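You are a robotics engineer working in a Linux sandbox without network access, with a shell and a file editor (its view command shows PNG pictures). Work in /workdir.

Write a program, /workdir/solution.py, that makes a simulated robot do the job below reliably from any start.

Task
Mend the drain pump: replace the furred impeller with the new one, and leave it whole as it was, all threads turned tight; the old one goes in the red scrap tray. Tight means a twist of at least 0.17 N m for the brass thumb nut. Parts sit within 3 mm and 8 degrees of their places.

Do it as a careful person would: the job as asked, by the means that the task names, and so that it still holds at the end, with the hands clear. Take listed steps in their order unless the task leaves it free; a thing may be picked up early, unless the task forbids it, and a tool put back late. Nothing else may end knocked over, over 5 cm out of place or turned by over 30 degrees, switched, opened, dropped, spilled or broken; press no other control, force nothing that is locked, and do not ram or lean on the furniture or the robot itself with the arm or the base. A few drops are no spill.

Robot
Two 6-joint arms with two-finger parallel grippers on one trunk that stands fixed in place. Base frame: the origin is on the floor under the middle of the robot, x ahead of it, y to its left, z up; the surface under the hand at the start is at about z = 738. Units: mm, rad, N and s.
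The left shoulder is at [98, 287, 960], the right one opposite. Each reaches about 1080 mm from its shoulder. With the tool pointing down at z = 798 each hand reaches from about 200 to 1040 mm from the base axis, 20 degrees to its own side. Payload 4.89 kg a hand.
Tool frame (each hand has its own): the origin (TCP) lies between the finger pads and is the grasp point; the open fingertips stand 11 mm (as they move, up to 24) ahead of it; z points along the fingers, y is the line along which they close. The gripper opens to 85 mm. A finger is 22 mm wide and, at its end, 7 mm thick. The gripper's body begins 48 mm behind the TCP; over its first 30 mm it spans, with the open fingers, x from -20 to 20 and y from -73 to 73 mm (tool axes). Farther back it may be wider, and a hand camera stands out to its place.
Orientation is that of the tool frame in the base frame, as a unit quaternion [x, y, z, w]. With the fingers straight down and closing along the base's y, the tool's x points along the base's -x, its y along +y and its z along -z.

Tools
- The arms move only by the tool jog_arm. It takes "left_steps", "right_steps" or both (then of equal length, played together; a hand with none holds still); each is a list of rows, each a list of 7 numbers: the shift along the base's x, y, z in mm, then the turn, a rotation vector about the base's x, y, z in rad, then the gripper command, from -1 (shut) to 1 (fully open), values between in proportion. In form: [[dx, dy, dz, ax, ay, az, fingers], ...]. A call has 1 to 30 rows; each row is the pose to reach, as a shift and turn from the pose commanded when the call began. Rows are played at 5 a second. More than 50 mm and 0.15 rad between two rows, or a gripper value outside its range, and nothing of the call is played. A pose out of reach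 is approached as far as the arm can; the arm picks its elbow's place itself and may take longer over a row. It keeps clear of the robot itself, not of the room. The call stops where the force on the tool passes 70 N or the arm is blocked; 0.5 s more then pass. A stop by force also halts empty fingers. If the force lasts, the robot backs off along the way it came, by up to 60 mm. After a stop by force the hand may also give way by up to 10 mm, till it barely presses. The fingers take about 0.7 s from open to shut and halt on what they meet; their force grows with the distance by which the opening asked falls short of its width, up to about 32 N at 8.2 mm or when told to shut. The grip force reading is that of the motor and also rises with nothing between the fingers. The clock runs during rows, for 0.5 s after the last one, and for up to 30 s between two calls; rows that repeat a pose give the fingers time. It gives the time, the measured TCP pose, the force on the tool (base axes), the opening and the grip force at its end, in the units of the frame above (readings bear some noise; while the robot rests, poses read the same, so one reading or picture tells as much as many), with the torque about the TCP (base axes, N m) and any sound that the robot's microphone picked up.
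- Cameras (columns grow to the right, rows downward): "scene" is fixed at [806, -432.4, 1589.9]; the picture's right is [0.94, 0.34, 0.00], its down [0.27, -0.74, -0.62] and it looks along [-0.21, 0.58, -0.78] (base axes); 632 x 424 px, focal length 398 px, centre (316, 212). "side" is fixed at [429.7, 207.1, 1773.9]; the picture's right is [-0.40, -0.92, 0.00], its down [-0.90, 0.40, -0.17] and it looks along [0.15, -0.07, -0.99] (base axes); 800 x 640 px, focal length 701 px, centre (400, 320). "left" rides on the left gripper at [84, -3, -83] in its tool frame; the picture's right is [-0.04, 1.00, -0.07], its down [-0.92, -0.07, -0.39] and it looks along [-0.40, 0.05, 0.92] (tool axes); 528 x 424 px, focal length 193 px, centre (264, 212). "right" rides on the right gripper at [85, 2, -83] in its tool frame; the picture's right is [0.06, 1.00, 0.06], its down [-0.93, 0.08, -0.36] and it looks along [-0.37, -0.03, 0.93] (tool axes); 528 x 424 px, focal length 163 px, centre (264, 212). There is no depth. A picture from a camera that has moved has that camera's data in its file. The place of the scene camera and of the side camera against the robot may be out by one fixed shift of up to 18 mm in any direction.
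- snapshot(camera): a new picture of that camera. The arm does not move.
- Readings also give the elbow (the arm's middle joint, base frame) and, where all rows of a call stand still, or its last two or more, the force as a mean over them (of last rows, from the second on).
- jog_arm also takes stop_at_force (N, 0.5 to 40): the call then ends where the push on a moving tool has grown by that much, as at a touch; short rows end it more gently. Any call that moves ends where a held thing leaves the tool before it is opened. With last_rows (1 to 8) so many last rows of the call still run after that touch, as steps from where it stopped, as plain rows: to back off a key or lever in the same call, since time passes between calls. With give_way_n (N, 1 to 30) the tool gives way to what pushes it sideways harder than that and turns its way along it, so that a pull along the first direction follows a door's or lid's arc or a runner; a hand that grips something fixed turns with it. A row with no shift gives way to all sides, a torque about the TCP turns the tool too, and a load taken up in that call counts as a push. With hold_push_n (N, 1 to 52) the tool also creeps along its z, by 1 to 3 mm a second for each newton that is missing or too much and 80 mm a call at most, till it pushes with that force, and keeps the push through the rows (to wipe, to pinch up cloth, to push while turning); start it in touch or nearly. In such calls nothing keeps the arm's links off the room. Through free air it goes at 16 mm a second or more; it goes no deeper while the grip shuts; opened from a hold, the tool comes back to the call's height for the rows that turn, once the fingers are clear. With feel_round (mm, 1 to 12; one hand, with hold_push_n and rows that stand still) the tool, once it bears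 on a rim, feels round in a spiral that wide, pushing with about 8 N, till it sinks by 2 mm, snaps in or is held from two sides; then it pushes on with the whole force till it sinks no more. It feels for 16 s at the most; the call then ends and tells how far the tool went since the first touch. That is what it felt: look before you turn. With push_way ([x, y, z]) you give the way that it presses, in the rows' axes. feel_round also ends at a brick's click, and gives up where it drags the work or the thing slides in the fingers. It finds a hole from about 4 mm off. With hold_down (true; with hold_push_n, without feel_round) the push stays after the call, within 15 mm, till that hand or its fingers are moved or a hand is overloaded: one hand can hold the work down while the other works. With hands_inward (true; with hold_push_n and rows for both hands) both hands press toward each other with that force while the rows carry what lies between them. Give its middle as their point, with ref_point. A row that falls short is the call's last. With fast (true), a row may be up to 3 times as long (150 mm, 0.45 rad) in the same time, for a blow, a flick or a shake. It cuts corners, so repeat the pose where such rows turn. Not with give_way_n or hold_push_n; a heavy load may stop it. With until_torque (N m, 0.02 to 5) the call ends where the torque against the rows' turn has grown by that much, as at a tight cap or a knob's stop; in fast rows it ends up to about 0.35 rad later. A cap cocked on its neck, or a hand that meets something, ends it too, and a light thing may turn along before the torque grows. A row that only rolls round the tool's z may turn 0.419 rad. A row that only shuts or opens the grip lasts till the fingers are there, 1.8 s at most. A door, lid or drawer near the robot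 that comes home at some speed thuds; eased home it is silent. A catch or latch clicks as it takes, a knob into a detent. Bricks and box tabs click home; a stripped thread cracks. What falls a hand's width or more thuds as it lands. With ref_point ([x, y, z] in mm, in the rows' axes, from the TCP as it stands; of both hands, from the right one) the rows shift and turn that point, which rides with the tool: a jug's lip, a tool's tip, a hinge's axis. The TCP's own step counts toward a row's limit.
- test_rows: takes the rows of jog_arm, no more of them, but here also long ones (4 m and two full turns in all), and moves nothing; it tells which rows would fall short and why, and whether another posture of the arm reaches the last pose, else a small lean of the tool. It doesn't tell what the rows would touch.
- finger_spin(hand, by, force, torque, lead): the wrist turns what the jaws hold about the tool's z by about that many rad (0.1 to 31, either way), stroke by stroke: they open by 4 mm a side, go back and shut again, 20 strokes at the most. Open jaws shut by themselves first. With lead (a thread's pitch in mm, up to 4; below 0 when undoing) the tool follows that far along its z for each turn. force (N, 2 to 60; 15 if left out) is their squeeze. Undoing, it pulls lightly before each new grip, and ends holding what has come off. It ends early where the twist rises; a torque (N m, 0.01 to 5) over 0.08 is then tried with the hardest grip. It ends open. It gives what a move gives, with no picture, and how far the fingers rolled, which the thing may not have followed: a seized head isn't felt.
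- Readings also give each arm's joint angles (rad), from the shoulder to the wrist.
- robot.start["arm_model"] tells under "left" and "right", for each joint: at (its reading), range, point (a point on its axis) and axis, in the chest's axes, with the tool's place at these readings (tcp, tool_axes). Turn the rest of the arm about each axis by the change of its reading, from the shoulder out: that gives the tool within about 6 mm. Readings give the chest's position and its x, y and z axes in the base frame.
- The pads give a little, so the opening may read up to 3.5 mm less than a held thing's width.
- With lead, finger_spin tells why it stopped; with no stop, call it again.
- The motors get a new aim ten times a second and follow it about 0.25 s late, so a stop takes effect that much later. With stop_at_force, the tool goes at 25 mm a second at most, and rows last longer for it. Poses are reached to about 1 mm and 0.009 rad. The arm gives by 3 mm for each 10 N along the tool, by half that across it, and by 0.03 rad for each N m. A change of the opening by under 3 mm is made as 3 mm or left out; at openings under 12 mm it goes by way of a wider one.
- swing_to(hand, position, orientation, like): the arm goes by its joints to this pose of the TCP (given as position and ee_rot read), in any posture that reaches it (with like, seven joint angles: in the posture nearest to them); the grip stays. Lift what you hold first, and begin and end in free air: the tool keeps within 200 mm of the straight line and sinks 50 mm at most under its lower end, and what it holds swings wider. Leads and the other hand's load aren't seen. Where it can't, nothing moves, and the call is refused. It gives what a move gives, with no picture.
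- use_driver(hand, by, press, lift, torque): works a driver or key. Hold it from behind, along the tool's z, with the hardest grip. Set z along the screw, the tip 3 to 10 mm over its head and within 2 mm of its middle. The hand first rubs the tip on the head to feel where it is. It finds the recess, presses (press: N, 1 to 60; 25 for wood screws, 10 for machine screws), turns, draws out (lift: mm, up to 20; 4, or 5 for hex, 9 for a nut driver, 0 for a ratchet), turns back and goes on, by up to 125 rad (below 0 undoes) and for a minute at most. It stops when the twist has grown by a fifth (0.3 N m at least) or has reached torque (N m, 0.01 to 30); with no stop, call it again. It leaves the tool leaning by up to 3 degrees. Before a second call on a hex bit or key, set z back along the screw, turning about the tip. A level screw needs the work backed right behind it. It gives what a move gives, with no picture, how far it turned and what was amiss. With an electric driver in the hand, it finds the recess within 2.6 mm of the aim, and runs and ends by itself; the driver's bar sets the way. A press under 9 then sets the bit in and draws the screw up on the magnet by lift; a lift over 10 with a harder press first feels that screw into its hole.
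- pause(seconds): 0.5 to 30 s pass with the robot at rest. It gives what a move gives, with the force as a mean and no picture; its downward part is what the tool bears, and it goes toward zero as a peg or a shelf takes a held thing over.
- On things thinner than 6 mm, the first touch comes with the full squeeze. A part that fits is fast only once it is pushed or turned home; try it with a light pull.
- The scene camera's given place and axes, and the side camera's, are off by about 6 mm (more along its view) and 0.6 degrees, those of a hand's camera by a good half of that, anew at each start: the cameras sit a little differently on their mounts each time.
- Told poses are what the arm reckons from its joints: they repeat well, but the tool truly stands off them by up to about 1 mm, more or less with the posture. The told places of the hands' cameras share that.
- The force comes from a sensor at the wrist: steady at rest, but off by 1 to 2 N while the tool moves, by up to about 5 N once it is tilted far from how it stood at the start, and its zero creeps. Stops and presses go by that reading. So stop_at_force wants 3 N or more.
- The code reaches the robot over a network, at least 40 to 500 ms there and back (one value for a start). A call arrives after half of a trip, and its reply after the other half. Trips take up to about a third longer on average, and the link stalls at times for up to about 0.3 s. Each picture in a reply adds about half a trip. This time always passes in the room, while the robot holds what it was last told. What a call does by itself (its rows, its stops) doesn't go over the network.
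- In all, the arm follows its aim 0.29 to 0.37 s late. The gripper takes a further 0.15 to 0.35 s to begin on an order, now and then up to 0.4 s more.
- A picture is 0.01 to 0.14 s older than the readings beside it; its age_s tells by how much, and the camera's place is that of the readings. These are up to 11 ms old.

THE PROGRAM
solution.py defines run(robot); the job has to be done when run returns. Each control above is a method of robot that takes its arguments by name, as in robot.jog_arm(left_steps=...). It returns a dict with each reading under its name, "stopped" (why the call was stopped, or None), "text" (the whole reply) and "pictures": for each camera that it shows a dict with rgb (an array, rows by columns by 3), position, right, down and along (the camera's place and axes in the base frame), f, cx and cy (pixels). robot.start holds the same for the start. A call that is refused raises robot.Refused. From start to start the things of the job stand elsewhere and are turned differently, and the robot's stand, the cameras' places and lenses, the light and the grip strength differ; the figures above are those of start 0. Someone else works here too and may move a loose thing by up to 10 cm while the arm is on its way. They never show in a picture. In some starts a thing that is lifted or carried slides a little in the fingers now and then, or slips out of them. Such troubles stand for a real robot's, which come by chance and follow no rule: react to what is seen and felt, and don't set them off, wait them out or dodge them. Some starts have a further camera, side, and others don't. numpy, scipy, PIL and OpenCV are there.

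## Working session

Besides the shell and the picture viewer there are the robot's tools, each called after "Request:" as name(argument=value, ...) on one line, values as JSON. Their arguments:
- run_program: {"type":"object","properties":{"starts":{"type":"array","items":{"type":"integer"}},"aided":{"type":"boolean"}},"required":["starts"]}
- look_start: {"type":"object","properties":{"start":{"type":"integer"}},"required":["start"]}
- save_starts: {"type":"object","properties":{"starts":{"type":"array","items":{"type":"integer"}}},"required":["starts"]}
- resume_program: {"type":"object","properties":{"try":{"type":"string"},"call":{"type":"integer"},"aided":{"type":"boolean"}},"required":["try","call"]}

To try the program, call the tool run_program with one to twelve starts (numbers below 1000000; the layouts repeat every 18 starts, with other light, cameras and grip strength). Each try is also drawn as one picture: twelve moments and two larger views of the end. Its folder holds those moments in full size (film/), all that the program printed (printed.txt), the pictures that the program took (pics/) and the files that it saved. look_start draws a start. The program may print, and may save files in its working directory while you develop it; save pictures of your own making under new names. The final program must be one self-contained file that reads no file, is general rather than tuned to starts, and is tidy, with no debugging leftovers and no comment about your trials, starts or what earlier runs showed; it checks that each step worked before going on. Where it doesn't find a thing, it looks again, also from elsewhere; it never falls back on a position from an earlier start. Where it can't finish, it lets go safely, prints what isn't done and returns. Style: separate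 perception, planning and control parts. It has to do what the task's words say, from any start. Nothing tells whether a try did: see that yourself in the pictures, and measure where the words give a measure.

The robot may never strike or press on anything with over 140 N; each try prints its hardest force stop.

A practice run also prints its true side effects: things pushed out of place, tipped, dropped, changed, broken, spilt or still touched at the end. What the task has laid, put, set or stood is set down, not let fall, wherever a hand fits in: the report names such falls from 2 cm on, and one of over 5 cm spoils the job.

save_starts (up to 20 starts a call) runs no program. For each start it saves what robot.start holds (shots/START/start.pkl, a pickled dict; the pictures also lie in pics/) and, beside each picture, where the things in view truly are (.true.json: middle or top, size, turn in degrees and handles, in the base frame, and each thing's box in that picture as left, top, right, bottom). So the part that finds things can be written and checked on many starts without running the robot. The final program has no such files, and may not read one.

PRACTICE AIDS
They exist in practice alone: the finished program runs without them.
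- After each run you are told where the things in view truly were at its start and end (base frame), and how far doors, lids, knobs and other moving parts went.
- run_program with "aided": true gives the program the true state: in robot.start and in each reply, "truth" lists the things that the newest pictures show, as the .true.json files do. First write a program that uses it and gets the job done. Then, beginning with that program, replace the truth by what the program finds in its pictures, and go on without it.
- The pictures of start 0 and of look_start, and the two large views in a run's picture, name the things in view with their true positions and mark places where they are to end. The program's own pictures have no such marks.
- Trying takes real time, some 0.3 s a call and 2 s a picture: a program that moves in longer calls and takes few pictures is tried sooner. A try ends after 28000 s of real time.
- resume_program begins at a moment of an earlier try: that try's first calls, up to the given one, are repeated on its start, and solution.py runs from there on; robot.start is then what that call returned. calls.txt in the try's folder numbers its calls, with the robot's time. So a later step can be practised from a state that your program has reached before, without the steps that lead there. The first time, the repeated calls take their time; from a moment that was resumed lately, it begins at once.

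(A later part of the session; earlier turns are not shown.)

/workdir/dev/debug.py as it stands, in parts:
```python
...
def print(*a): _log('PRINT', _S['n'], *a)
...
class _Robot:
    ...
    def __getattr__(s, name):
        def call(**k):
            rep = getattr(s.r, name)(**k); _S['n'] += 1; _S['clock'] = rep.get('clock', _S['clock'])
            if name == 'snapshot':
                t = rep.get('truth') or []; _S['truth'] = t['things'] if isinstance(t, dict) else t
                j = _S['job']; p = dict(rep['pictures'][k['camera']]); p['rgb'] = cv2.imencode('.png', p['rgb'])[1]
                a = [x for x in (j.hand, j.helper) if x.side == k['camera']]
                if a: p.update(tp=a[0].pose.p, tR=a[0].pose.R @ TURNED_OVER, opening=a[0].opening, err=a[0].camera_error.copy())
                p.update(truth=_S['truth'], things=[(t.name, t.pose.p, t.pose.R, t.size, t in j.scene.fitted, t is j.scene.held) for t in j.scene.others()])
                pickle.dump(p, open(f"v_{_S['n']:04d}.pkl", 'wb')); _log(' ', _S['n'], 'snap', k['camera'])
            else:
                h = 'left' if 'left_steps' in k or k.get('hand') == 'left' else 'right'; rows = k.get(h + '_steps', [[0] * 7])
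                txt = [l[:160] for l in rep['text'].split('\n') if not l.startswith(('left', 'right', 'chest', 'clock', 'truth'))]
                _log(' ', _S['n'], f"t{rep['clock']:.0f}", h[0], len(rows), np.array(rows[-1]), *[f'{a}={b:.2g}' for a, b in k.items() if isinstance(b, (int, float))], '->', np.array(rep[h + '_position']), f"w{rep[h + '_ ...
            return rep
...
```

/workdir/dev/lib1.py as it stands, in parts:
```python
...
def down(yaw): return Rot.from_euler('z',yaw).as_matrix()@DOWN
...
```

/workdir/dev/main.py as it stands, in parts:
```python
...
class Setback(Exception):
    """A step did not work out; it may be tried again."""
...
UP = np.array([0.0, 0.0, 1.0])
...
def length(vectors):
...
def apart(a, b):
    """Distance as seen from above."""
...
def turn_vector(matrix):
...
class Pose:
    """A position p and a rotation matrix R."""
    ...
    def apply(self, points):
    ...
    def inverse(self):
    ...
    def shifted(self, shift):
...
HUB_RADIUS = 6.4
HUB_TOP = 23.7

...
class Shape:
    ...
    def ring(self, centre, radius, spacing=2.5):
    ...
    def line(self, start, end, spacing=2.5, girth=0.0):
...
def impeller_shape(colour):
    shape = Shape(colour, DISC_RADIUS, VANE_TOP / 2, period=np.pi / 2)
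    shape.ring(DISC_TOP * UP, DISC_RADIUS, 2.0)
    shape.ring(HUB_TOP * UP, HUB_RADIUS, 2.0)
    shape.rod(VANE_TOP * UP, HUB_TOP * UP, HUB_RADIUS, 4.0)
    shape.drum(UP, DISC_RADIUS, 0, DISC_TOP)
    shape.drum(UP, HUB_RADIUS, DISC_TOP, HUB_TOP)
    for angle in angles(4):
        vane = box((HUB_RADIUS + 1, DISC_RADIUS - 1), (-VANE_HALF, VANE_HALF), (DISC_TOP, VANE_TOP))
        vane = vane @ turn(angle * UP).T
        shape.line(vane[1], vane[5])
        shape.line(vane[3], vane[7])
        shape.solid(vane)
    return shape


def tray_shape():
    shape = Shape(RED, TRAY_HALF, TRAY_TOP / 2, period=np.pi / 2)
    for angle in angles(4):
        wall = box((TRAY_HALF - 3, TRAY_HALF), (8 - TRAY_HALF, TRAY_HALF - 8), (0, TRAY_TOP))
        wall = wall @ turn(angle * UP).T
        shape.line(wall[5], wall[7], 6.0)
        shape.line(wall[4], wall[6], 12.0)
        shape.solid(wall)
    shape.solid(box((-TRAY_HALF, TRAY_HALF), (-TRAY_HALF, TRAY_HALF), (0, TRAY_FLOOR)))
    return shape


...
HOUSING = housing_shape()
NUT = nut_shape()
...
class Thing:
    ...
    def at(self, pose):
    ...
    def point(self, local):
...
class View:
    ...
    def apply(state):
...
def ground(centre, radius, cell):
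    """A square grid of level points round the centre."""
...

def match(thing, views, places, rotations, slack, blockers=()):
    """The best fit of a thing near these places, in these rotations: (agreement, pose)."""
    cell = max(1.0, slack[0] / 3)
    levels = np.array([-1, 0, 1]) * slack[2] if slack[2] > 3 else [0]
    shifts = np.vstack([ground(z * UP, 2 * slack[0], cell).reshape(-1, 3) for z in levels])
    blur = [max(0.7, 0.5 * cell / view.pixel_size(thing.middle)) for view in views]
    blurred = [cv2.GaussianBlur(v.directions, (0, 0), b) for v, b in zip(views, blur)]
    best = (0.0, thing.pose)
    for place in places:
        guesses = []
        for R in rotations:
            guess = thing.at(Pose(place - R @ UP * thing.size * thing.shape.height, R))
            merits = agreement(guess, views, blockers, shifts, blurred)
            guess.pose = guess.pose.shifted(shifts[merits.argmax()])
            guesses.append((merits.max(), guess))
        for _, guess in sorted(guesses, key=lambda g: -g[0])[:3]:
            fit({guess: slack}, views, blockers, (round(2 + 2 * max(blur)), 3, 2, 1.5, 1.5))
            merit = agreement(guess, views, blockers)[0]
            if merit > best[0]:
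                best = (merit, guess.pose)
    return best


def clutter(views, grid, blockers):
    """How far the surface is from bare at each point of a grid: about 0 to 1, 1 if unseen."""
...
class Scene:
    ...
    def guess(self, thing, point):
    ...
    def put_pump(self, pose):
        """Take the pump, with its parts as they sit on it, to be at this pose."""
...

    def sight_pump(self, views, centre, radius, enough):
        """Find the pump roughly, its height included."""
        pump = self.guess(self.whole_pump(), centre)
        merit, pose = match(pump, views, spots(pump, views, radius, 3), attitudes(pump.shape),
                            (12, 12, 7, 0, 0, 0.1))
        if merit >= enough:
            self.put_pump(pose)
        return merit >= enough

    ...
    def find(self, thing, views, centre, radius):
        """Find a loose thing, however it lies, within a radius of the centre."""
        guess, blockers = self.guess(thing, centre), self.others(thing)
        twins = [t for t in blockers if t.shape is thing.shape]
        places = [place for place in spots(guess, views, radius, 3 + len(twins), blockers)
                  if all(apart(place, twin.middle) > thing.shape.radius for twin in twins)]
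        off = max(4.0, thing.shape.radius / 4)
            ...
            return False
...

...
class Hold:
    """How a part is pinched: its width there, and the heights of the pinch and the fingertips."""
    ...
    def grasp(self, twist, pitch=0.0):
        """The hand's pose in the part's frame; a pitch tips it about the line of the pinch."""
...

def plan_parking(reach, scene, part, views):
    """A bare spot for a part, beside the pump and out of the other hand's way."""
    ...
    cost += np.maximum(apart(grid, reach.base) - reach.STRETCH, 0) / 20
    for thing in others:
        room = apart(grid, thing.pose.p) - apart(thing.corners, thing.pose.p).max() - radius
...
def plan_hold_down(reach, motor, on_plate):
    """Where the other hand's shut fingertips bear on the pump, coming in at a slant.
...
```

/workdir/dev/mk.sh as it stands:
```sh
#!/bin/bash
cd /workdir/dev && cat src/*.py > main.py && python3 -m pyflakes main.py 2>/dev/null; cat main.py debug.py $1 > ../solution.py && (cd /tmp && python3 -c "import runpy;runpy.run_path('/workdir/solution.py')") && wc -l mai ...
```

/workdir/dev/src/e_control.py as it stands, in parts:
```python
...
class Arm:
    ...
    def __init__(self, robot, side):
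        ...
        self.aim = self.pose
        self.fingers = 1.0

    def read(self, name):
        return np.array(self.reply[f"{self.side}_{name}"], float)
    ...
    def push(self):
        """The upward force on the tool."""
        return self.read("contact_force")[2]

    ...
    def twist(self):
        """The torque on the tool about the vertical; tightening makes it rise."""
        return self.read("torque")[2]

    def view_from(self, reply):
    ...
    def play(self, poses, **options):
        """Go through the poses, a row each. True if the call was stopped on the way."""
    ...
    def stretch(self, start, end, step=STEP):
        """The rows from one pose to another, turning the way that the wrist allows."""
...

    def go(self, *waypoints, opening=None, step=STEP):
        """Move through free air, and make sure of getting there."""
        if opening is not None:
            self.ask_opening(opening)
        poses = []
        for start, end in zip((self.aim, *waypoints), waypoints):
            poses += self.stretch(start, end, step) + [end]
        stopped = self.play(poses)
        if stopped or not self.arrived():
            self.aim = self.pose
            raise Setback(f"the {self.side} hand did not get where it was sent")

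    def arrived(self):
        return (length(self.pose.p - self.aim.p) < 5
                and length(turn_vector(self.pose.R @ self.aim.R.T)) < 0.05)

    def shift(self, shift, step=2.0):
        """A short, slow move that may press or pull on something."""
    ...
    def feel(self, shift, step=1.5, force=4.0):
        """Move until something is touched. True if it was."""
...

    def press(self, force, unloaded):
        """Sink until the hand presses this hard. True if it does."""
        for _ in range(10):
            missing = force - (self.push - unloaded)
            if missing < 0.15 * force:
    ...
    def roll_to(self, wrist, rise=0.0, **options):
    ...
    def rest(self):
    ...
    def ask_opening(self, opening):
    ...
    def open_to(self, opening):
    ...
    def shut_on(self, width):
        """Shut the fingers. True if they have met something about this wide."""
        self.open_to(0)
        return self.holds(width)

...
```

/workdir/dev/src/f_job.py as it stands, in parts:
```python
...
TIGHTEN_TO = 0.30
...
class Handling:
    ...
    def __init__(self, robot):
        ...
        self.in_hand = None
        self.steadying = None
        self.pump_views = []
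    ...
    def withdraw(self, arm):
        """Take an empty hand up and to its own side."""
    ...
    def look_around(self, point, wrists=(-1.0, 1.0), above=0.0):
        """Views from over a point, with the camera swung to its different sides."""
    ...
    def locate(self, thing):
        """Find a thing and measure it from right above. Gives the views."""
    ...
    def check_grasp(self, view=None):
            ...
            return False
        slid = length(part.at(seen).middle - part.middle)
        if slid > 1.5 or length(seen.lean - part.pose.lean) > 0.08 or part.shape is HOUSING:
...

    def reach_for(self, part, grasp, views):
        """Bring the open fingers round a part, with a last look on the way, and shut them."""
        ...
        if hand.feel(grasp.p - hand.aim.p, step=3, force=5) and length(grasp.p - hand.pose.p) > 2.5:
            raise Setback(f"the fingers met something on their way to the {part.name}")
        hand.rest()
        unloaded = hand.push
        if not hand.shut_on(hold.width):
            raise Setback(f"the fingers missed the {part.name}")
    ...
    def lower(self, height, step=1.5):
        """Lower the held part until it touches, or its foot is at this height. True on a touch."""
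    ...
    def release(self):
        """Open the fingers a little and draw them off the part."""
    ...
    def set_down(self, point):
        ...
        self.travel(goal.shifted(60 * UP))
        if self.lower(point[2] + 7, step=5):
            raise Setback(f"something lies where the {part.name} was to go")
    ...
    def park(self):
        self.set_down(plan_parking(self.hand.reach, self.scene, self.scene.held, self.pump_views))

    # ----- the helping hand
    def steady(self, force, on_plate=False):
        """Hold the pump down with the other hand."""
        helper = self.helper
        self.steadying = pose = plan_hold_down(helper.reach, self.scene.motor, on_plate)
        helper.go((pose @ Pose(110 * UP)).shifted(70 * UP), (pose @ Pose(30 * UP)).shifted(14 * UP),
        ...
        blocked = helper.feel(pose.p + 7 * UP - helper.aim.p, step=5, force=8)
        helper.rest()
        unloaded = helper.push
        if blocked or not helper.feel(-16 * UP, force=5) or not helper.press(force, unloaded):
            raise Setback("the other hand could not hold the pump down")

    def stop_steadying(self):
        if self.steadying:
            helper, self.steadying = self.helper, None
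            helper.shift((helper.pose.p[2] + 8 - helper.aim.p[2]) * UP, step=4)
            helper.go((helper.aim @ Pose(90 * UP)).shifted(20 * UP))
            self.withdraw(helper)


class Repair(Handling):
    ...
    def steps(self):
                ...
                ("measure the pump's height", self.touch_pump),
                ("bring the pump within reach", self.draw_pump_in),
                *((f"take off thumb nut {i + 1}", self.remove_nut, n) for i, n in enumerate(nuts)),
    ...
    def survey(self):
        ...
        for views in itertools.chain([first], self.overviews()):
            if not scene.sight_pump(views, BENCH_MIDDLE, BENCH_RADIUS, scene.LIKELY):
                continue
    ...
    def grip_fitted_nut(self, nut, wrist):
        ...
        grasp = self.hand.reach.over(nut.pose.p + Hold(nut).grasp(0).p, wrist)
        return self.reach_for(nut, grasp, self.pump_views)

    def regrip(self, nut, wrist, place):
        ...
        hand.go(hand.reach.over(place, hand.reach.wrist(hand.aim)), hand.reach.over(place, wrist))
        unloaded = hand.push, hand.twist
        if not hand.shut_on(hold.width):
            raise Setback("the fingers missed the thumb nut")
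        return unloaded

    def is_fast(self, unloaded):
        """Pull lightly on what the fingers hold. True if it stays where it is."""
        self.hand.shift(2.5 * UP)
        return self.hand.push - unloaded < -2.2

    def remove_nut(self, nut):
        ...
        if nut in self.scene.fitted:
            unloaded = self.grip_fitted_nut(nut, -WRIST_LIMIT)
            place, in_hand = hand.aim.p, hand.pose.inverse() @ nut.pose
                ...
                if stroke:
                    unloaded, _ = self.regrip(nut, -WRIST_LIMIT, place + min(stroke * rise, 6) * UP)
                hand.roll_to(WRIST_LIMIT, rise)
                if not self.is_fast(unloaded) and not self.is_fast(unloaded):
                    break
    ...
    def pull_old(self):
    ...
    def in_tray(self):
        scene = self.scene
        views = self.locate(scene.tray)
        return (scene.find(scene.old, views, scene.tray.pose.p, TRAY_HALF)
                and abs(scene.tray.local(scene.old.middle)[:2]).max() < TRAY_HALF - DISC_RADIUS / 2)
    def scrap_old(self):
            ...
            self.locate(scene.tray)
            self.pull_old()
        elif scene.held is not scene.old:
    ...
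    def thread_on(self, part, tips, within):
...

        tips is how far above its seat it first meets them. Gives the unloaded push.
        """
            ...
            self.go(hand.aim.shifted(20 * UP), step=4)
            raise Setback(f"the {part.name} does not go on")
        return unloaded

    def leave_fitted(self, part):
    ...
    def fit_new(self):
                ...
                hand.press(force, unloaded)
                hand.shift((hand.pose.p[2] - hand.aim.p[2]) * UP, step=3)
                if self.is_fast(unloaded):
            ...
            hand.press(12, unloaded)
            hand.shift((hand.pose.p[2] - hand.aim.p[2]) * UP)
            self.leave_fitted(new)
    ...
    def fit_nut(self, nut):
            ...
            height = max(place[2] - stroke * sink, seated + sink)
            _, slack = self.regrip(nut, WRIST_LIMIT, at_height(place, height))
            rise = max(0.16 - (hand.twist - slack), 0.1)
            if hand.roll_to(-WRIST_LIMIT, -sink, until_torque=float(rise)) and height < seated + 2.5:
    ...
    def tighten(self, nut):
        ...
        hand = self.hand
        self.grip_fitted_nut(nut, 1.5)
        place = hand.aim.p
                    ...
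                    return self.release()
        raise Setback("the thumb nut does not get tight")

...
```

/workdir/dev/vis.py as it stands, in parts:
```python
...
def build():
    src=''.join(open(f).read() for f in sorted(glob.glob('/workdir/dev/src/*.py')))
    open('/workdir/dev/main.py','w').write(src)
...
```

View /workdir/dev/a.png

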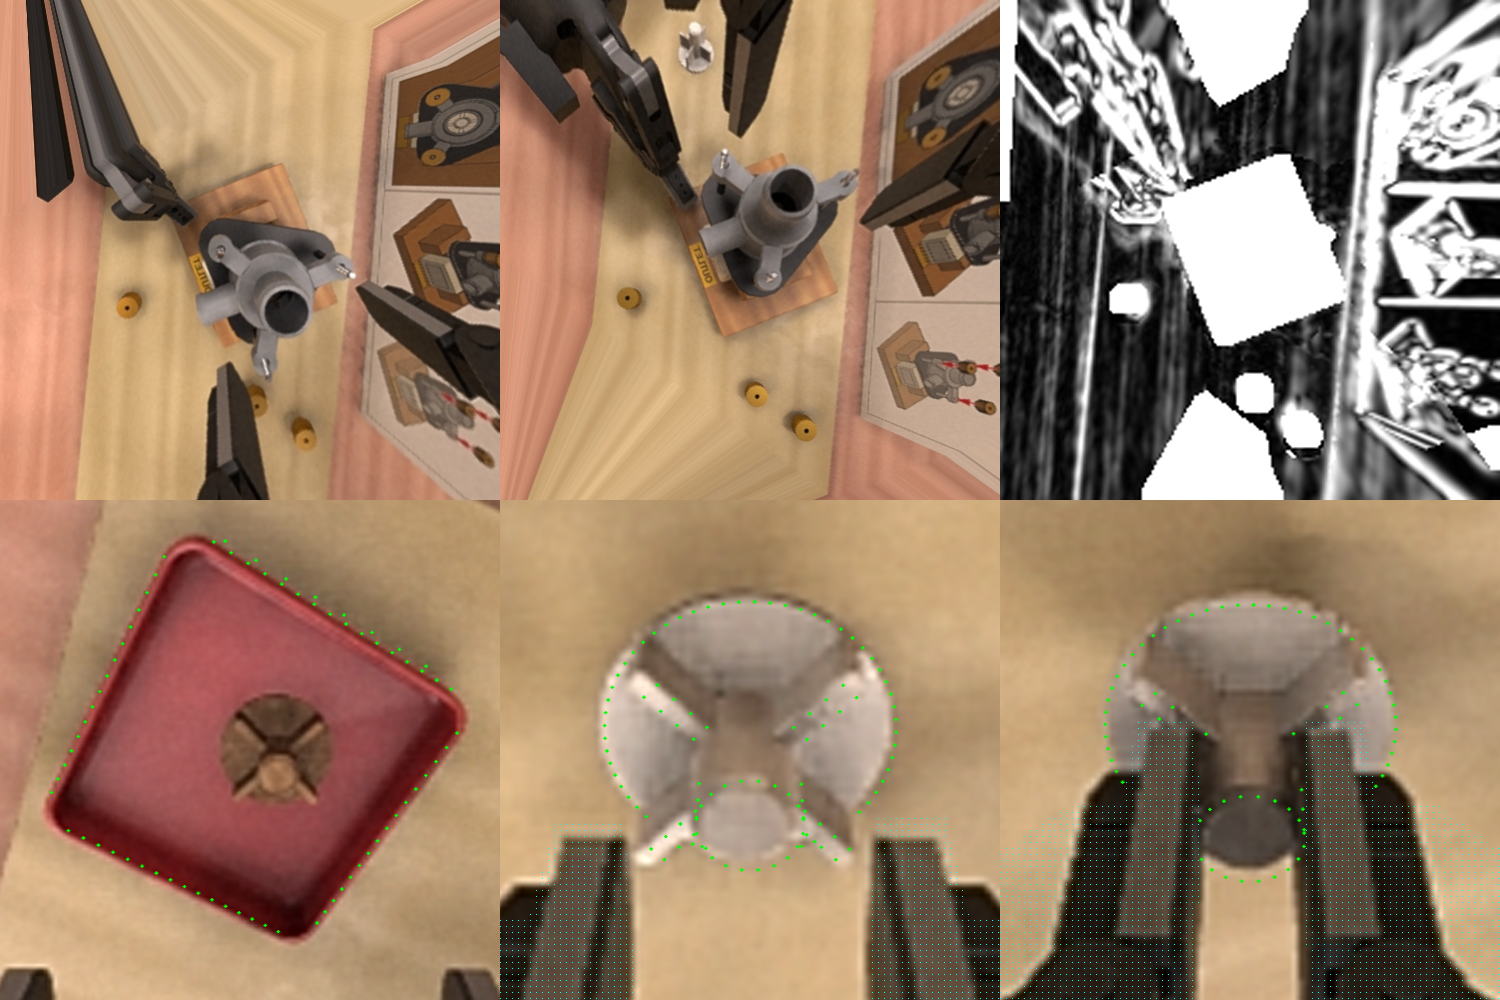

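```bash
cd /workdir/dev && cat > ed.py <<'EOF'
import glob
def sub(old,new,count=1):
    hits=[f for f in glob.glob('/workdir/dev/src/*.py') if old in open(f).read()]
    assert len(hits)==1,(old[:60],hits)
    s=open(hits[0]).read();assert count==0 or s.count(old)==count,(old[:60],s.count(old))
    open(hits[0],'w').write(s.replace(old,new))
def block(start,end,new):
    hits=[f for f in glob.glob('/workdir/dev/src/*.py') if start in open(f).read()]
    assert len(hits)==1,(start,hits)
    s=open(hits[0]).read();i=s.index(start);j=s.index(end,i+len(start)) if end else len(s)
    open(hits[0],'w').write(s[:i]+new+s[j:])
EOF
python3 - <<'EOF'
from ed import *
block('    def go(self, *waypoints, opening=None, step=STEP):','    def shift(self, shift, step=2.0):','''    def go(self, *waypoints, opening=None, step=STEP):
        """Move through free air, and make sure of getting there."""
        if opening is not None:
            self.ask_opening(opening)
        poses = []
        for start, end in zip((self.aim, *waypoints), waypoints):
            poses += self.stretch(start, end, step) + [end]
        goal = waypoints[-1]
        if (self.play(poses) or length(self.pose.p - goal.p) > 5
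                or length(turn_vector(self.pose.R @ goal.R.T)) > 0.05):
            self.aim = self.pose
            raise Setback(f"the {self.side} hand did not get where it was sent")

''')
sub('''    def press(self, force, unloaded):''','''    def hold_down(self, force):
        """Press straight down, and keep pressing while the other hand works."""
        self.play([self.aim] * 8, hold_push_n=force, push_way=[0, 0, -1], hold_down=True)

    def lift_off(self):
        """End a hold-down."""
        self.shift(25 * UP, step=5)
        self.aim = self.pose

    def relax(self):
        """Stop pressing or pulling, without moving."""
        self.shift((self.pose.p[2] - self.aim.p[2]) * UP, step=3)

    def press(self, force, unloaded):''')
sub('''        helper.rest()
        unloaded = helper.push
        if blocked or not helper.feel(-16 * UP, force=5) or not helper.press(force, unloaded):
            raise Setback("the other hand could not hold the pump down")
''','''        unloaded = helper.push
        if blocked or not helper.feel(-16 * UP, force=5):
            raise Setback("the other hand did not meet the pump where it was seen")
        helper.hold_down(force)
        if helper.push - unloaded < force / 2:
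            raise Setback("the other hand could not hold the pump down")
''')
sub('''            helper, self.steadying = self.helper, None
            helper.shift((helper.pose.p[2] + 8 - helper.aim.p[2]) * UP, step=4)
            helper.go((helper.aim @ Pose(90 * UP)).shifted(20 * UP))
            self.withdraw(helper)
''','''            self.helper.lift_off()
            self.helper.go(self.helper.aim @ Pose(90 * UP))
            self.withdraw(self.helper)
            self.steadying = False
''')
sub("self.steadying = None","self.steadying = False")
sub('''        helper = self.helper
        self.steadying = pose = plan_hold_down(''','''        helper, self.steadying = self.helper, True
        pose = plan_hold_down(''')
sub("hand.shift((hand.pose.p[2] - hand.aim.p[2]) * UP, step=3)","hand.relax()")
sub("hand.shift((hand.pose.p[2] - hand.aim.p[2]) * UP)","hand.relax()",2)
# unloaded readings live in the arm
sub('''        """The upward force on the tool."""
        return self.read("contact_force")[2]''','''        """The upward force on the tool since it was last tared."""
        return self.read("contact_force")[2] - self.zero[0]''')
sub('''        return self.read("torque")[2]
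''','''        return self.read("torque")[2] - self.zero[1]

    def tare(self):
        self.zero = self.read("contact_force")[2], self.read("torque")[2]
''')
sub("        self.fingers = 1.0\n","        self.fingers = 1.0\n        self.zero = 0.0, 0.0\n")
sub("def press(self, force, unloaded):","def press(self, force):")
sub("force - (self.push - unloaded)","force - self.push")
sub('''        self.open_to(0)
''','''        self.tare()
        self.open_to(0)
''')
sub("        unloaded = helper.push\n","        helper.tare()\n");sub("helper.push - unloaded","helper.push")
sub('''        hand.rest()
        unloaded = hand.push
''','''        hand.rest()
''')
sub('''the {part.name}")
        return unloaded
''','''the {part.name}")
''')
sub("        return self.reach_for(nut, grasp, self.pump_views)","        self.reach_for(nut, grasp, self.pump_views)")
sub("        unloaded = hand.push, hand.twist\n","")
sub('''the thumb nut")
        return unloaded
''','''the thumb nut")
''')
sub("def is_fast(self, unloaded):","def is_fast(self):");sub("self.is_fast(unloaded)","self.is_fast()",0)
sub("hand.push - unloaded","hand.push",0);sub("unloaded = self.","self.",0);sub("unloaded, _ = self.","self.",0);sub("_, slack = self.","self.",0)
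sub("        unloaded = hand.push\n","        hand.tare()\n");sub(''' does not go on")
        return unloaded
''',''' does not go on")
''');sub(" Gives the unloaded push.","")
sub(", unloaded)",")",0);sub("max(0.16 - (hand.twist - slack), 0.1)","np.clip(0.18 - hand.twist, 0.1, 0.2)")
block('''        self.grip_fitted_nut(nut, 1.5)''','''        raise Setback("the thumb nut does not get tight")''','''        self.grip_fitted_nut(nut, 2.0)
        for stroke in range(8):
            if stroke:
                self.regrip(nut, 2.0, hand.aim.p)
            for wrist in np.arange(1.85, -2.0, -0.15):
                hand.roll_to(wrist)
                if hand.twist >= TIGHTEN_TO:
                    print(f"thumb nut tightened to {hand.twist:.2f} N m")
                    return self.release()
''')
sub('''        self.set_down(plan_parking(self.hand.reach, self.scene, self.scene.held, self.pump_views))
''','''        """Set the held part down on a bare spot."""
        scene, reach = self.scene, self.hand.reach
        wish = scene.motor.pose.p + (-30, 190 * reach.side, 0)
        self.set_down(plan_parking(reach, scene, wish, self.look_around(wish)))
''')
block('def plan_parking(','    for thing in others:','''def plan_parking(reach, scene, wish, views):
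    """A bare spot near the wished place for the held part, out of the other hand's way."""
    cell, part = 3.0, scene.held
    grid, others = ground(wish, 240, cell), scene.others(part)
    radius = part.size * apart(part.shape.corners, 0).max()
    patch = cv2.getStructuringElement(cv2.MORPH_ELLIPSE, (2 * round((radius + 22) / cell) + 1,) * 2)
    cost = 5 * np.maximum(cv2.dilate(clutter(views, grid, others), patch), 0.2) + apart(grid, wish) / 120
    cost += 2 * ((grid[..., 1] - scene.motor.pose.p[1]) * reach.side < 0)
    cost += np.maximum(apart(grid, reach.base) - reach.STRETCH, 0) / 20
''')
block('        slid = length(part.at(seen).middle','    def reach_for(','''        if (length(part.at(seen).middle - part.middle) > 1.8 or length(seen.lean - part.pose.lean) > 0.1
                or part.shape is HOUSING):
            part.pose, self.in_hand = seen, self.hand.pose.inverse() @ seen
        off = self.in_hand.apply(Hold(part).pinch * UP) - (Hold(part).grasp(0).inverse()).apply(Hold(part).pinch * UP)
        return self.in_hand.tilt < 0.1 and abs(off[0]) < (1.5 if part.shape is NUT else 4) and abs(off[2]) < 3

''')
sub('''        shape.line(wall[5], wall[7], 6.0)
        shape.line(wall[4], wall[6], 12.0)
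''','''        shape.line(wall[5], wall[7], 4.0)
        shape.line(wall[1], wall[3], 12.0)
''')
sub("self.lower(point[2] + 7, step=5)","self.lower(point[2] + 10, step=5)")
sub("def match(thing, views, places, rotations, slack, blockers=()):","def match(thing, views, places, rotations, slack, blockers=(), enough=1.0):")
sub('''                best = (merit, guess.pose)
''','''                best = (merit, guess.pose)
        if best[0] > enough:
            break
''')
sub('''    def sight_pump(self, views, centre, radius, enough):''','''    def sight_pump(self, views, centre, radius):''')
sub('''(12, 12, 7, 0, 0, 0.1))
        if merit >= enough:
            self.put_pump(pose)
        return merit >= enough''','''(12, 12, 7, 0, 0, 0.1), enough=1.5 * self.LIKELY)
        if merit >= self.LIKELY:
            self.put_pump(pose)
        return merit >= self.LIKELY''')
sub(", scene.LIKELY)",")",2)
sub("if t.shape is thing.shape]","if t.shape.radius == thing.shape.radius]")
sub('''                ("bring the pump within reach"''','''                ("find the scrap tray", self.locate, self.scene.tray),
                ("find the new impeller", self.locate, self.scene.new),
                ("bring the pump within reach"''')
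sub("            self.locate(scene.tray)\n            self.pull_old()","            self.pull_old()")
sub("shape.ring(HUB_TOP * UP, HUB_RADIUS, 2.0)","shape.ring(HUB_TOP * UP, HUB_FACE, 2.0)")
sub("HUB_TOP = 23.7","HUB_FACE = 5.9\nHUB_TOP = 23.4")
EOF
python3 - <<'EOF'
s=open('/workdir/dev/debug.py').read()
s=s.replace("rep[h + '_finger_force'], *txt)","rep[h + '_finger_force'], 'H%.0f' % rep[('right' if h == 'left' else 'left') + '_contact_force'][2], *txt)")
open('/workdir/dev/debug.py','w').write(s)
EOF
grep -n "unloaded\|slack)" src/f_job.py src/e_control.py; ./mk.sh
```

```text
1679 main.py
```

Request:
run_program(starts=[0,2,4,6,9,10], aided=true)

```text
start 0: the program ran to its end; ended at 1163 s after 604 calls; force stops 0; side effects: none; picture: runs/015_start0/film.png
truly, at the start (base frame, mm): pump motor middle [647.0, 312.0, 803.0], turned -79.0 degrees; pump housing middle [647.0, 313.0, 841.0], turned -79.0 degrees; new impeller middle [577.0, 187.0, 761.0], turned -138.0 degrees; brass thumb nut middle [692.0, 322.0, 854.0], turned -141.0 degrees; brass thumb nut middle [616.0, 347.0, 854.0], turned -78.0 degrees; brass thumb nut middle [632.0, 268.0, 855.0], turned -176.0 degrees; furred impeller middle [647.0, 312.0, 830.0], turned -79.0 degrees; drain scrap top [674.0, -146.0, 753.0], turned -146.0 degrees; red scrap tray middle [674.0, -146.0, 762.0], turned -146.0 degrees
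truly, at the end (base frame, mm): pump motor middle [647.0, 313.0, 803.0], turned -78.0 degrees; pump housing middle [648.0, 313.0, 841.0], turned -78.0 degrees; new impeller middle [647.0, 313.0, 830.0], turned -168.0 degrees; brass thumb nut middle [693.0, 323.0, 854.0], turned -41.0 degrees; brass thumb nut middle [616.0, 348.0, 854.0], turned 57.0 degrees; brass thumb nut middle [633.0, 269.0, 854.0], turned 25.0 degrees; furred impeller middle [668.0, -140.0, 765.0], turned 17.0 degrees; drain scrap top [675.0, -146.0, 753.0], turned -146.0 degrees; yellow t-shirt middle [573.0, -445.0, 769.0], its own corners (two of the hem, then the upper outer ends) [[494.0, -448.0, 739.0], [566.0, -441.0, 739.0], [621.0, -544.0, 739.0], [519.0, -367.0, 739.0]], the middle of its top edge [656.0, -468.0, 742.0], 21% lying open; folded blue t-shirt middle [511.0, -730.0, 769.0], turned -89.0 degrees
543 thumb nut tightened to 0.49 N m
568 thumb nut tightened to 0.33 N m
589 thumb nut tightened to 0.32 N m
604 done: new impeller fitted, pump closed and tight, old impeller in the tray

start 2: the program ran to its end; ended at 1323 s after 599 calls; force stops 0; side effects: none; picture: runs/015_start2/film.png
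truly, at the start (base frame, mm): pump motor middle [702.0, -46.0, 815.0], turned -67.0 degrees; pump housing middle [702.0, -46.0, 853.0], turned -67.0 degrees; new impeller middle [598.0, -69.0, 772.0], turned -26.0 degrees; brass thumb nut middle [746.0, -28.0, 867.0], turned -131.0 degrees; brass thumb nut middle [664.0, -18.0, 867.0], turned -37.0 degrees; brass thumb nut middle [697.0, -93.0, 868.0], turned -31.0 degrees; furred impeller middle [702.0, -46.0, 842.0], turned -67.0 degrees; drain scrap top [618.0, -312.0, 764.0], turned 158.0 degrees; drain pump work board middle [702.0, 7.0, 754.0], turned -97.0 degrees; red scrap tray middle [618.0, -312.0, 773.0], turned 158.0 degrees
truly, at the end (base frame, mm): pump motor middle [704.0, -46.0, 815.0], turned -67.0 degrees; pump housing middle [704.0, -46.0, 853.0], turned -67.0 degrees; new impeller middle [704.0, -46.0, 842.0], turned -68.0 degrees; brass thumb nut middle [747.0, -28.0, 866.0], turned 155.0 degrees; brass thumb nut middle [666.0, -18.0, 866.0], turned -45.0 degrees; brass thumb nut middle [698.0, -93.0, 866.0], turned 15.0 degrees; furred impeller middle [614.0, -303.0, 776.0], turned 38.0 degrees; drain scrap top [619.0, -312.0, 764.0], turned 158.0 degrees; red scrap tray middle [619.0, -312.0, 773.0], turned 158.0 degrees; yellow t-shirt middle [480.0, -652.0, 780.0], its own corners (two of the hem, then the upper outer ends) [[401.0, -644.0, 750.0], [474.0, -647.0, 750.0], [514.0, -756.0, 749.0], [437.0, -567.0, 749.0]], the middle of its top edge [559.0, -686.0, 753.0], 21% lying open
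542 thumb nut tightened to 0.79 N m
565 thumb nut tightened to 0.43 N m
584 thumb nut tightened to 0.33 N m
599 done: new impeller fitted, pump closed and tight, old impeller in the tray

start 4: the program ran to its end; ended at 1593 s after 741 calls; force stops 0; side effects: none; picture: runs/015_start4/film.png
truly, at the start (base frame, mm): pump motor middle [748.0, -5.0, 801.0], turned -97.0 degrees; pump housing middle [748.0, -5.0, 841.0], turned -97.0 degrees; new impeller middle [571.0, 44.0, 752.0], turned -136.0 degrees; brass thumb nut middle [797.0, -11.0, 855.0], turned -97.0 degrees; brass thumb nut middle [728.0, 40.0, 855.0], turned -97.0 degrees; brass thumb nut middle [718.0, -45.0, 855.0], turned -97.0 degrees; furred impeller middle [748.0, -5.0, 829.0], turned -97.0 degrees; drain scrap top [680.0, -172.0, 747.0], turned -40.0 degrees; red scrap tray middle [680.0, -172.0, 756.0], turned -40.0 degrees
truly, at the end (base frame, mm): pump motor middle [749.0, -5.0, 801.0], turned -97.0 degrees; pump housing middle [750.0, -5.0, 841.0], turned -98.0 degrees; new impeller middle [749.0, -5.0, 829.0], turned 173.0 degrees; brass thumb nut middle [799.0, -11.0, 854.0], turned -107.0 degrees; brass thumb nut middle [730.0, 40.0, 856.0], turned 179.0 degrees; brass thumb nut middle [719.0, -45.0, 855.0], turned 46.0 degrees; furred impeller middle [675.0, -165.0, 760.0], turned 17.0 degrees; drain scrap top [681.0, -171.0, 747.0], turned -40.0 degrees; yellow t-shirt middle [551.0, -623.0, 763.0], its own corners (two of the hem, then the upper outer ends) [[472.0, -622.0, 732.0], [545.0, -619.0, 732.0], [593.0, -725.0, 732.0], [503.0, -542.0, 732.0]], the middle of its top edge [633.0, -652.0, 736.0], 21% lying open
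529 thumb nut tightened to 0.44 N m
620 thumb nut tightened to 0.30 N m
727 thumb nut tightened to 0.30 N m
741 done: new impeller fitted, pump closed and tight, old impeller in the tray

start 6: the program ran to its end; ended at 1438 s after 777 calls; force stops 0; side effects: none; picture: runs/015_start6/film.png
truly, at the start (base frame, mm): pump motor middle [879.0, 88.0, 808.0], turned -118.0 degrees; pump housing middle [879.0, 87.0, 848.0], turned -118.0 degrees; new impeller middle [712.0, 62.0, 763.0], turned 28.0 degrees; brass thumb nut middle [923.0, 64.0, 863.0], turned -52.0 degrees; brass thumb nut middle [877.0, 137.0, 864.0], turned 143.0 degrees; brass thumb nut middle [837.0, 61.0, 863.0], turned -153.0 degrees; furred impeller middle [879.0, 88.0, 837.0], turned -118.0 degrees; drain scrap top [844.0, -174.0, 754.0], turned -19.0 degrees; red scrap tray middle [844.0, -174.0, 763.0], turned -19.0 degrees; yellow t-shirt middle [769.0, -570.0, 770.0], its own corners (two of the hem, then the upper outer ends) [[691.0, -578.0, 740.0], [762.0, -566.0, 740.0], [823.0, -666.0, 740.0], [711.0, -495.0, 740.0]], the middle of its top edge [854.0, -588.0, 744.0], 21% lying open
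truly, at the end (base frame, mm): pump motor middle [879.0, 88.0, 808.0], turned -118.0 degrees; pump housing middle [880.0, 88.0, 849.0], turned -119.0 degrees; new impeller middle [879.0, 88.0, 837.0], turned -29.0 degrees; brass thumb nut middle [878.0, 137.0, 863.0], turned -34.0 degrees; brass thumb nut middle [837.0, 61.0, 863.0], turned 119.0 degrees; brass thumb nut middle [923.0, 64.0, 862.0], turned 17.0 degrees; furred impeller middle [839.0, -163.0, 767.0], turned -16.0 degrees; drain scrap top [845.0, -173.0, 754.0], turned -19.0 degrees; yellow t-shirt middle [769.0, -570.0, 770.0], its own corners (two of the hem, then the upper outer ends) [[691.0, -578.0, 740.0], [762.0, -566.0, 740.0], [823.0, -666.0, 740.0], [711.0, -495.0, 740.0]], the middle of its top edge [854.0, -588.0, 744.0], 21% lying open
485 setback: the left hand did not get where it was sent
569 thumb nut tightened to 0.32 N m
650 thumb nut tightened to 0.30 N m
743 thumb nut tightened to 0.32 N m
777 done: new impeller fitted, pump closed and tight, old impeller in the tray

start 9: the program ran to its end; ended at 915 s after 384 calls; force stops 0; side effects: none; picture: runs/015_start9/film.png
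truly, at the start (base frame, mm): pump motor middle [769.0, 114.0, 813.0], turned -111.0 degrees; pump housing middle [770.0, 114.0, 852.0], turned -111.0 degrees; new impeller middle [620.0, -5.0, 766.0], turned -145.0 degrees; brass thumb nut middle [814.0, 97.0, 866.0], turned -170.0 degrees; brass thumb nut middle [762.0, 161.0, 865.0], turned -111.0 degrees; brass thumb nut middle [733.0, 84.0, 866.0], turned -12.0 degrees; furred impeller middle [769.0, 114.0, 841.0], turned -111.0 degrees; drain scrap top [818.0, -132.0, 762.0], turned -86.0 degrees; red scrap tray middle [818.0, -132.0, 771.0], turned -86.0 degrees
truly, at the end (base frame, mm): pump motor middle [842.0, 119.0, 813.0], turned -113.0 degrees; pump housing middle [738.0, 457.0, 784.0], turned -83.0 degrees; new impeller middle [618.0, -5.0, 766.0], turned -146.0 degrees; brass thumb nut middle [740.0, 304.0, 766.0], turned 128.0 degrees; brass thumb nut middle [748.0, 358.0, 766.0], turned 117.0 degrees; brass thumb nut middle [710.0, 259.0, 766.0], turned -70.0 degrees; furred impeller middle [842.0, 119.0, 841.0], turned -117.0 degrees; drain scrap top [818.0, -132.0, 762.0], turned -86.0 degrees; yellow t-shirt middle [746.0, -616.0, 778.0], its own corners (two of the hem, then the upper outer ends) [[669.0, -632.0, 748.0], [739.0, -613.0, 747.0], [809.0, -706.0, 747.0], [681.0, -548.0, 747.0]], the middle of its top edge [832.0, -626.0, 751.0], 21% lying open
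274 setback: the furred impeller does not come off
300 setback: the furred impeller does not come off
326 setback: the furred impeller does not come off
352 setback: the furred impeller does not come off
378 setback: the furred impeller does not come off
384 not done: put the furred impeller in the scrap tray; fit the new impeller; refit the housing; screw on thumb nut 1; scre

start 10: the program ran to its end; ended at 1179 s after 587 calls; force stops 0; side effects: none; picture: runs/015_start10/film.png
truly, at the start (base frame, mm): pump motor middle [650.0, 99.0, 812.0], turned -65.0 degrees; pump housing middle [650.0, 99.0, 849.0], turned -65.0 degrees; new impeller middle [600.0, -109.0, 770.0], turned -60.0 degrees; brass thumb nut middle [692.0, 119.0, 862.0], turned -65.0 degrees; brass thumb nut middle [612.0, 126.0, 862.0], turned 47.0 degrees; brass thumb nut middle [646.0, 53.0, 862.0], turned -65.0 degrees; furred impeller middle [650.0, 99.0, 838.0], turned -65.0 degrees; drain scrap top [593.0, -233.0, 761.0], turned 45.0 degrees; red scrap tray middle [593.0, -233.0, 770.0], turned 45.0 degrees; drain pump work board middle [644.0, 85.0, 751.0], turned -89.0 degrees
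truly, at the end (base frame, mm): pump motor middle [652.0, 100.0, 812.0], turned -65.0 degrees; pump housing middle [652.0, 100.0, 851.0], turned -65.0 degrees; new impeller middle [652.0, 100.0, 838.0], turned -65.0 degrees; brass thumb nut middle [694.0, 119.0, 862.0], turned -38.0 degrees; brass thumb nut middle [699.0, 292.0, 766.0], turned 22.0 degrees; brass thumb nut middle [614.0, 126.0, 865.0], turned 107.0 degrees; furred impeller middle [588.0, -227.0, 774.0], turned 32.0 degrees; drain scrap top [593.0, -233.0, 761.0], turned 45.0 degrees; yellow t-shirt middle [522.0, -578.0, 777.0], its own corners (two of the hem, then the upper outer ends) [[443.0, -583.0, 747.0], [515.0, -574.0, 747.0], [573.0, -675.0, 747.0], [466.0, -502.0, 747.0]], the middle of its top edge [606.0, -599.0, 750.0], 21% lying open; red scrap tray middle [593.0, -233.0, 770.0], turned 45.0 degrees
397 setback: the left hand did not get where it was sent
428 setback: the left hand did not get where it was sent
485 setback: the left hand did not get where it was sent
518 setback: the left hand did not get where it was sent
547 setback: the left hand did not get where it was sent
581 setback: the left hand did not get where it was sent
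587 not done: screw on thumb nut 2; screw on thumb nut 3; tighten thumb nut 1; tighten thumb nut 2; tighten thumb nut 3; put
```

```bash
cd /workdir/dev && wc -l src/*.py && cat src/e_control.py
```

```text
  117 src/a_geometry.py
  296 src/b_models.py
  364 src/c_perception.py
  133 src/d_planning.py
  159 src/e_control.py
  610 src/f_job.py
 1679 total
# ======================================================================================
# Control
# ======================================================================================

TURNED_OVER = np.diag([-1.0, 1.0, -1.0])


class Arm:
    """One arm. Its aim is the pose of the hand last commanded, which rows count from."""

    ROWS, STEP, TURN_STEP, ROLL_STEP = 30, 35.0, 0.135, 0.41

    def __init__(self, robot, side):
        start = robot.start
        self.robot, self.side, self.reply = robot, side, start
        first_axis = np.array(start["arm_model"][side]["point"][0], float)
        self.reach = Reach(start["chest position"] + first_axis @ np.array(start["chest axes"]))
        self.camera_error = np.zeros(6)
        self.aim = self.pose
        self.fingers = 1.0
        self.zero = 0.0, 0.0

    def read(self, name):
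        return np.array(self.reply[f"{self.side}_{name}"], float)

    @property
    def pose(self):
        return Pose(self.read("position"),
                    Rotation.from_quat(self.read("ee_rot")).as_matrix() @ TURNED_OVER)

    @property
    def opening(self):
        return float(self.read("opening"))

    @property
    def push(self):
        """The upward force on the tool since it was last tared."""
        return self.read("contact_force")[2] - self.zero[0]

    @property
    def twist(self):
        """The torque on the tool about the vertical; tightening makes it rise."""
        return self.read("torque")[2] - self.zero[1]

    def tare(self):
        self.zero = self.read("contact_force")[2], self.read("torque")[2]

    def view_from(self, reply):
        gripper = Thing("gripper", gripper_shape(self.opening), self.pose)
        return View(reply["pictures"][self.side], gripper, self.camera_error)

    def look(self):
        return self.view_from(self.robot.snapshot(camera=self.side))

    def play(self, poses, **options):
        """Go through the poses, a row each. True if the call was stopped on the way."""
        for first in range(0, len(poses), self.ROWS):
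            part, rows, turned = poses[first:first + self.ROWS], [], np.zeros(3)
            for pose in part:
                short = turn_vector(pose.R @ self.aim.R.T)
                turned = min((short, short - 2 * np.pi * unit(short)), key=lambda v: length(v - turned))
                rows.append([*map(float, pose.p - self.aim.p), *map(float, turned), self.fingers])
            self.reply = self.robot.jog_arm(**{f"{self.side}_steps": rows}, **options)
            stopped = bool(self.reply["stopped"])
            if stopped and "row's line" in self.reply["text"]:
                way = unit(part[-1].p - self.aim.p)
                self.aim = self.aim.shifted(way * ((self.pose.p - self.aim.p) @ way))
            elif stopped or "hold_push_n" in options:
                self.aim = self.pose
            else:
                self.aim = part[-1]
            if stopped:
                return True
        return False

    def stretch(self, start, end, step=STEP):
        """The rows from one pose to another, turning the way that the wrist allows."""
        def unwound(pose):
            return self.reach.neutral_yaw(pose.apply(Reach.TOOL * UP)) + self.reach.wrist(pose)

        shift, lean, yaw = end.p - start.p, end.lean - start.lean, unwound(end) - unwound(start)
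        rolling = length(shift) < 0.9 and max(start.tilt, end.tilt) < 0.02
        count = int(max(length(shift) / step, np.hypot(yaw, length(lean))
                        / (self.ROLL_STEP if rolling else self.TURN_STEP))) + 1
        return [Pose.facing(start.p + t * shift, start.yaw + t * yaw, start.lean + t * lean)
                for t in np.linspace(0, 1, count + 1)[1:]]

    def go(self, *waypoints, opening=None, step=STEP):
        """Move through free air, and make sure of getting there."""
        if opening is not None:
            self.ask_opening(opening)
        poses = []
        for start, end in zip((self.aim, *waypoints), waypoints):
            poses += self.stretch(start, end, step) + [end]
        goal = waypoints[-1]
        if (self.play(poses) or length(self.pose.p - goal.p) > 5
                or length(turn_vector(self.pose.R @ goal.R.T)) > 0.05):
            self.aim = self.pose
            raise Setback(f"the {self.side} hand did not get where it was sent")

    def shift(self, shift, step=2.0):
        """A short, slow move that may press or pull on something."""
        end = self.aim.shifted(shift)
        return self.play(self.stretch(self.aim, end, step) + [end, end])

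    def feel(self, shift, step=1.5, force=4.0):
        """Move until something is touched. True if it was."""
        return self.play(self.stretch(self.aim, self.aim.shifted(shift), step), stop_at_force=force)

    def feel_round(self, width):
        """Feel for the hole or pin that the held thing has narrowly missed."""
        self.play([self.aim] * 3, hold_push_n=6, feel_round=width)

    def hold_down(self, force):
        """Press straight down, and keep pressing while the other hand works."""
        self.play([self.aim] * 8, hold_push_n=force, push_way=[0, 0, -1], hold_down=True)

    def lift_off(self):
        """End a hold-down."""
        self.shift(25 * UP, step=5)
        self.aim = self.pose

    def relax(self):
        """Stop pressing or pulling, without moving."""
        self.shift((self.pose.p[2] - self.aim.p[2]) * UP, step=3)

    def press(self, force):
        """Sink until the hand presses this hard. True if it does."""
        for _ in range(10):
            missing = force - self.push
            if missing < 0.15 * force:
                return True
            self.shift(-np.clip(missing / 3, 1, 4) * UP)
        return False

    def roll_to(self, wrist, rise=0.0, **options):
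        end = self.reach.over(self.aim.p + rise * UP, wrist)
        return self.play(self.stretch(self.aim, end), **options)

    def rest(self):
        self.play([self.aim] * 2)

    def ask_opening(self, opening):
        self.fingers = float(np.clip(opening / 42.5 - 1, -1, 1))

    def open_to(self, opening):
        self.ask_opening(opening)
        self.play([self.aim])

    def shut_on(self, width):
        """Shut the fingers. True if they have met something about this wide."""
        self.tare()
        self.open_to(0)
        return self.holds(width)

    def holds(self, width):
        return -4.5 < self.opening - width < 3.5
```

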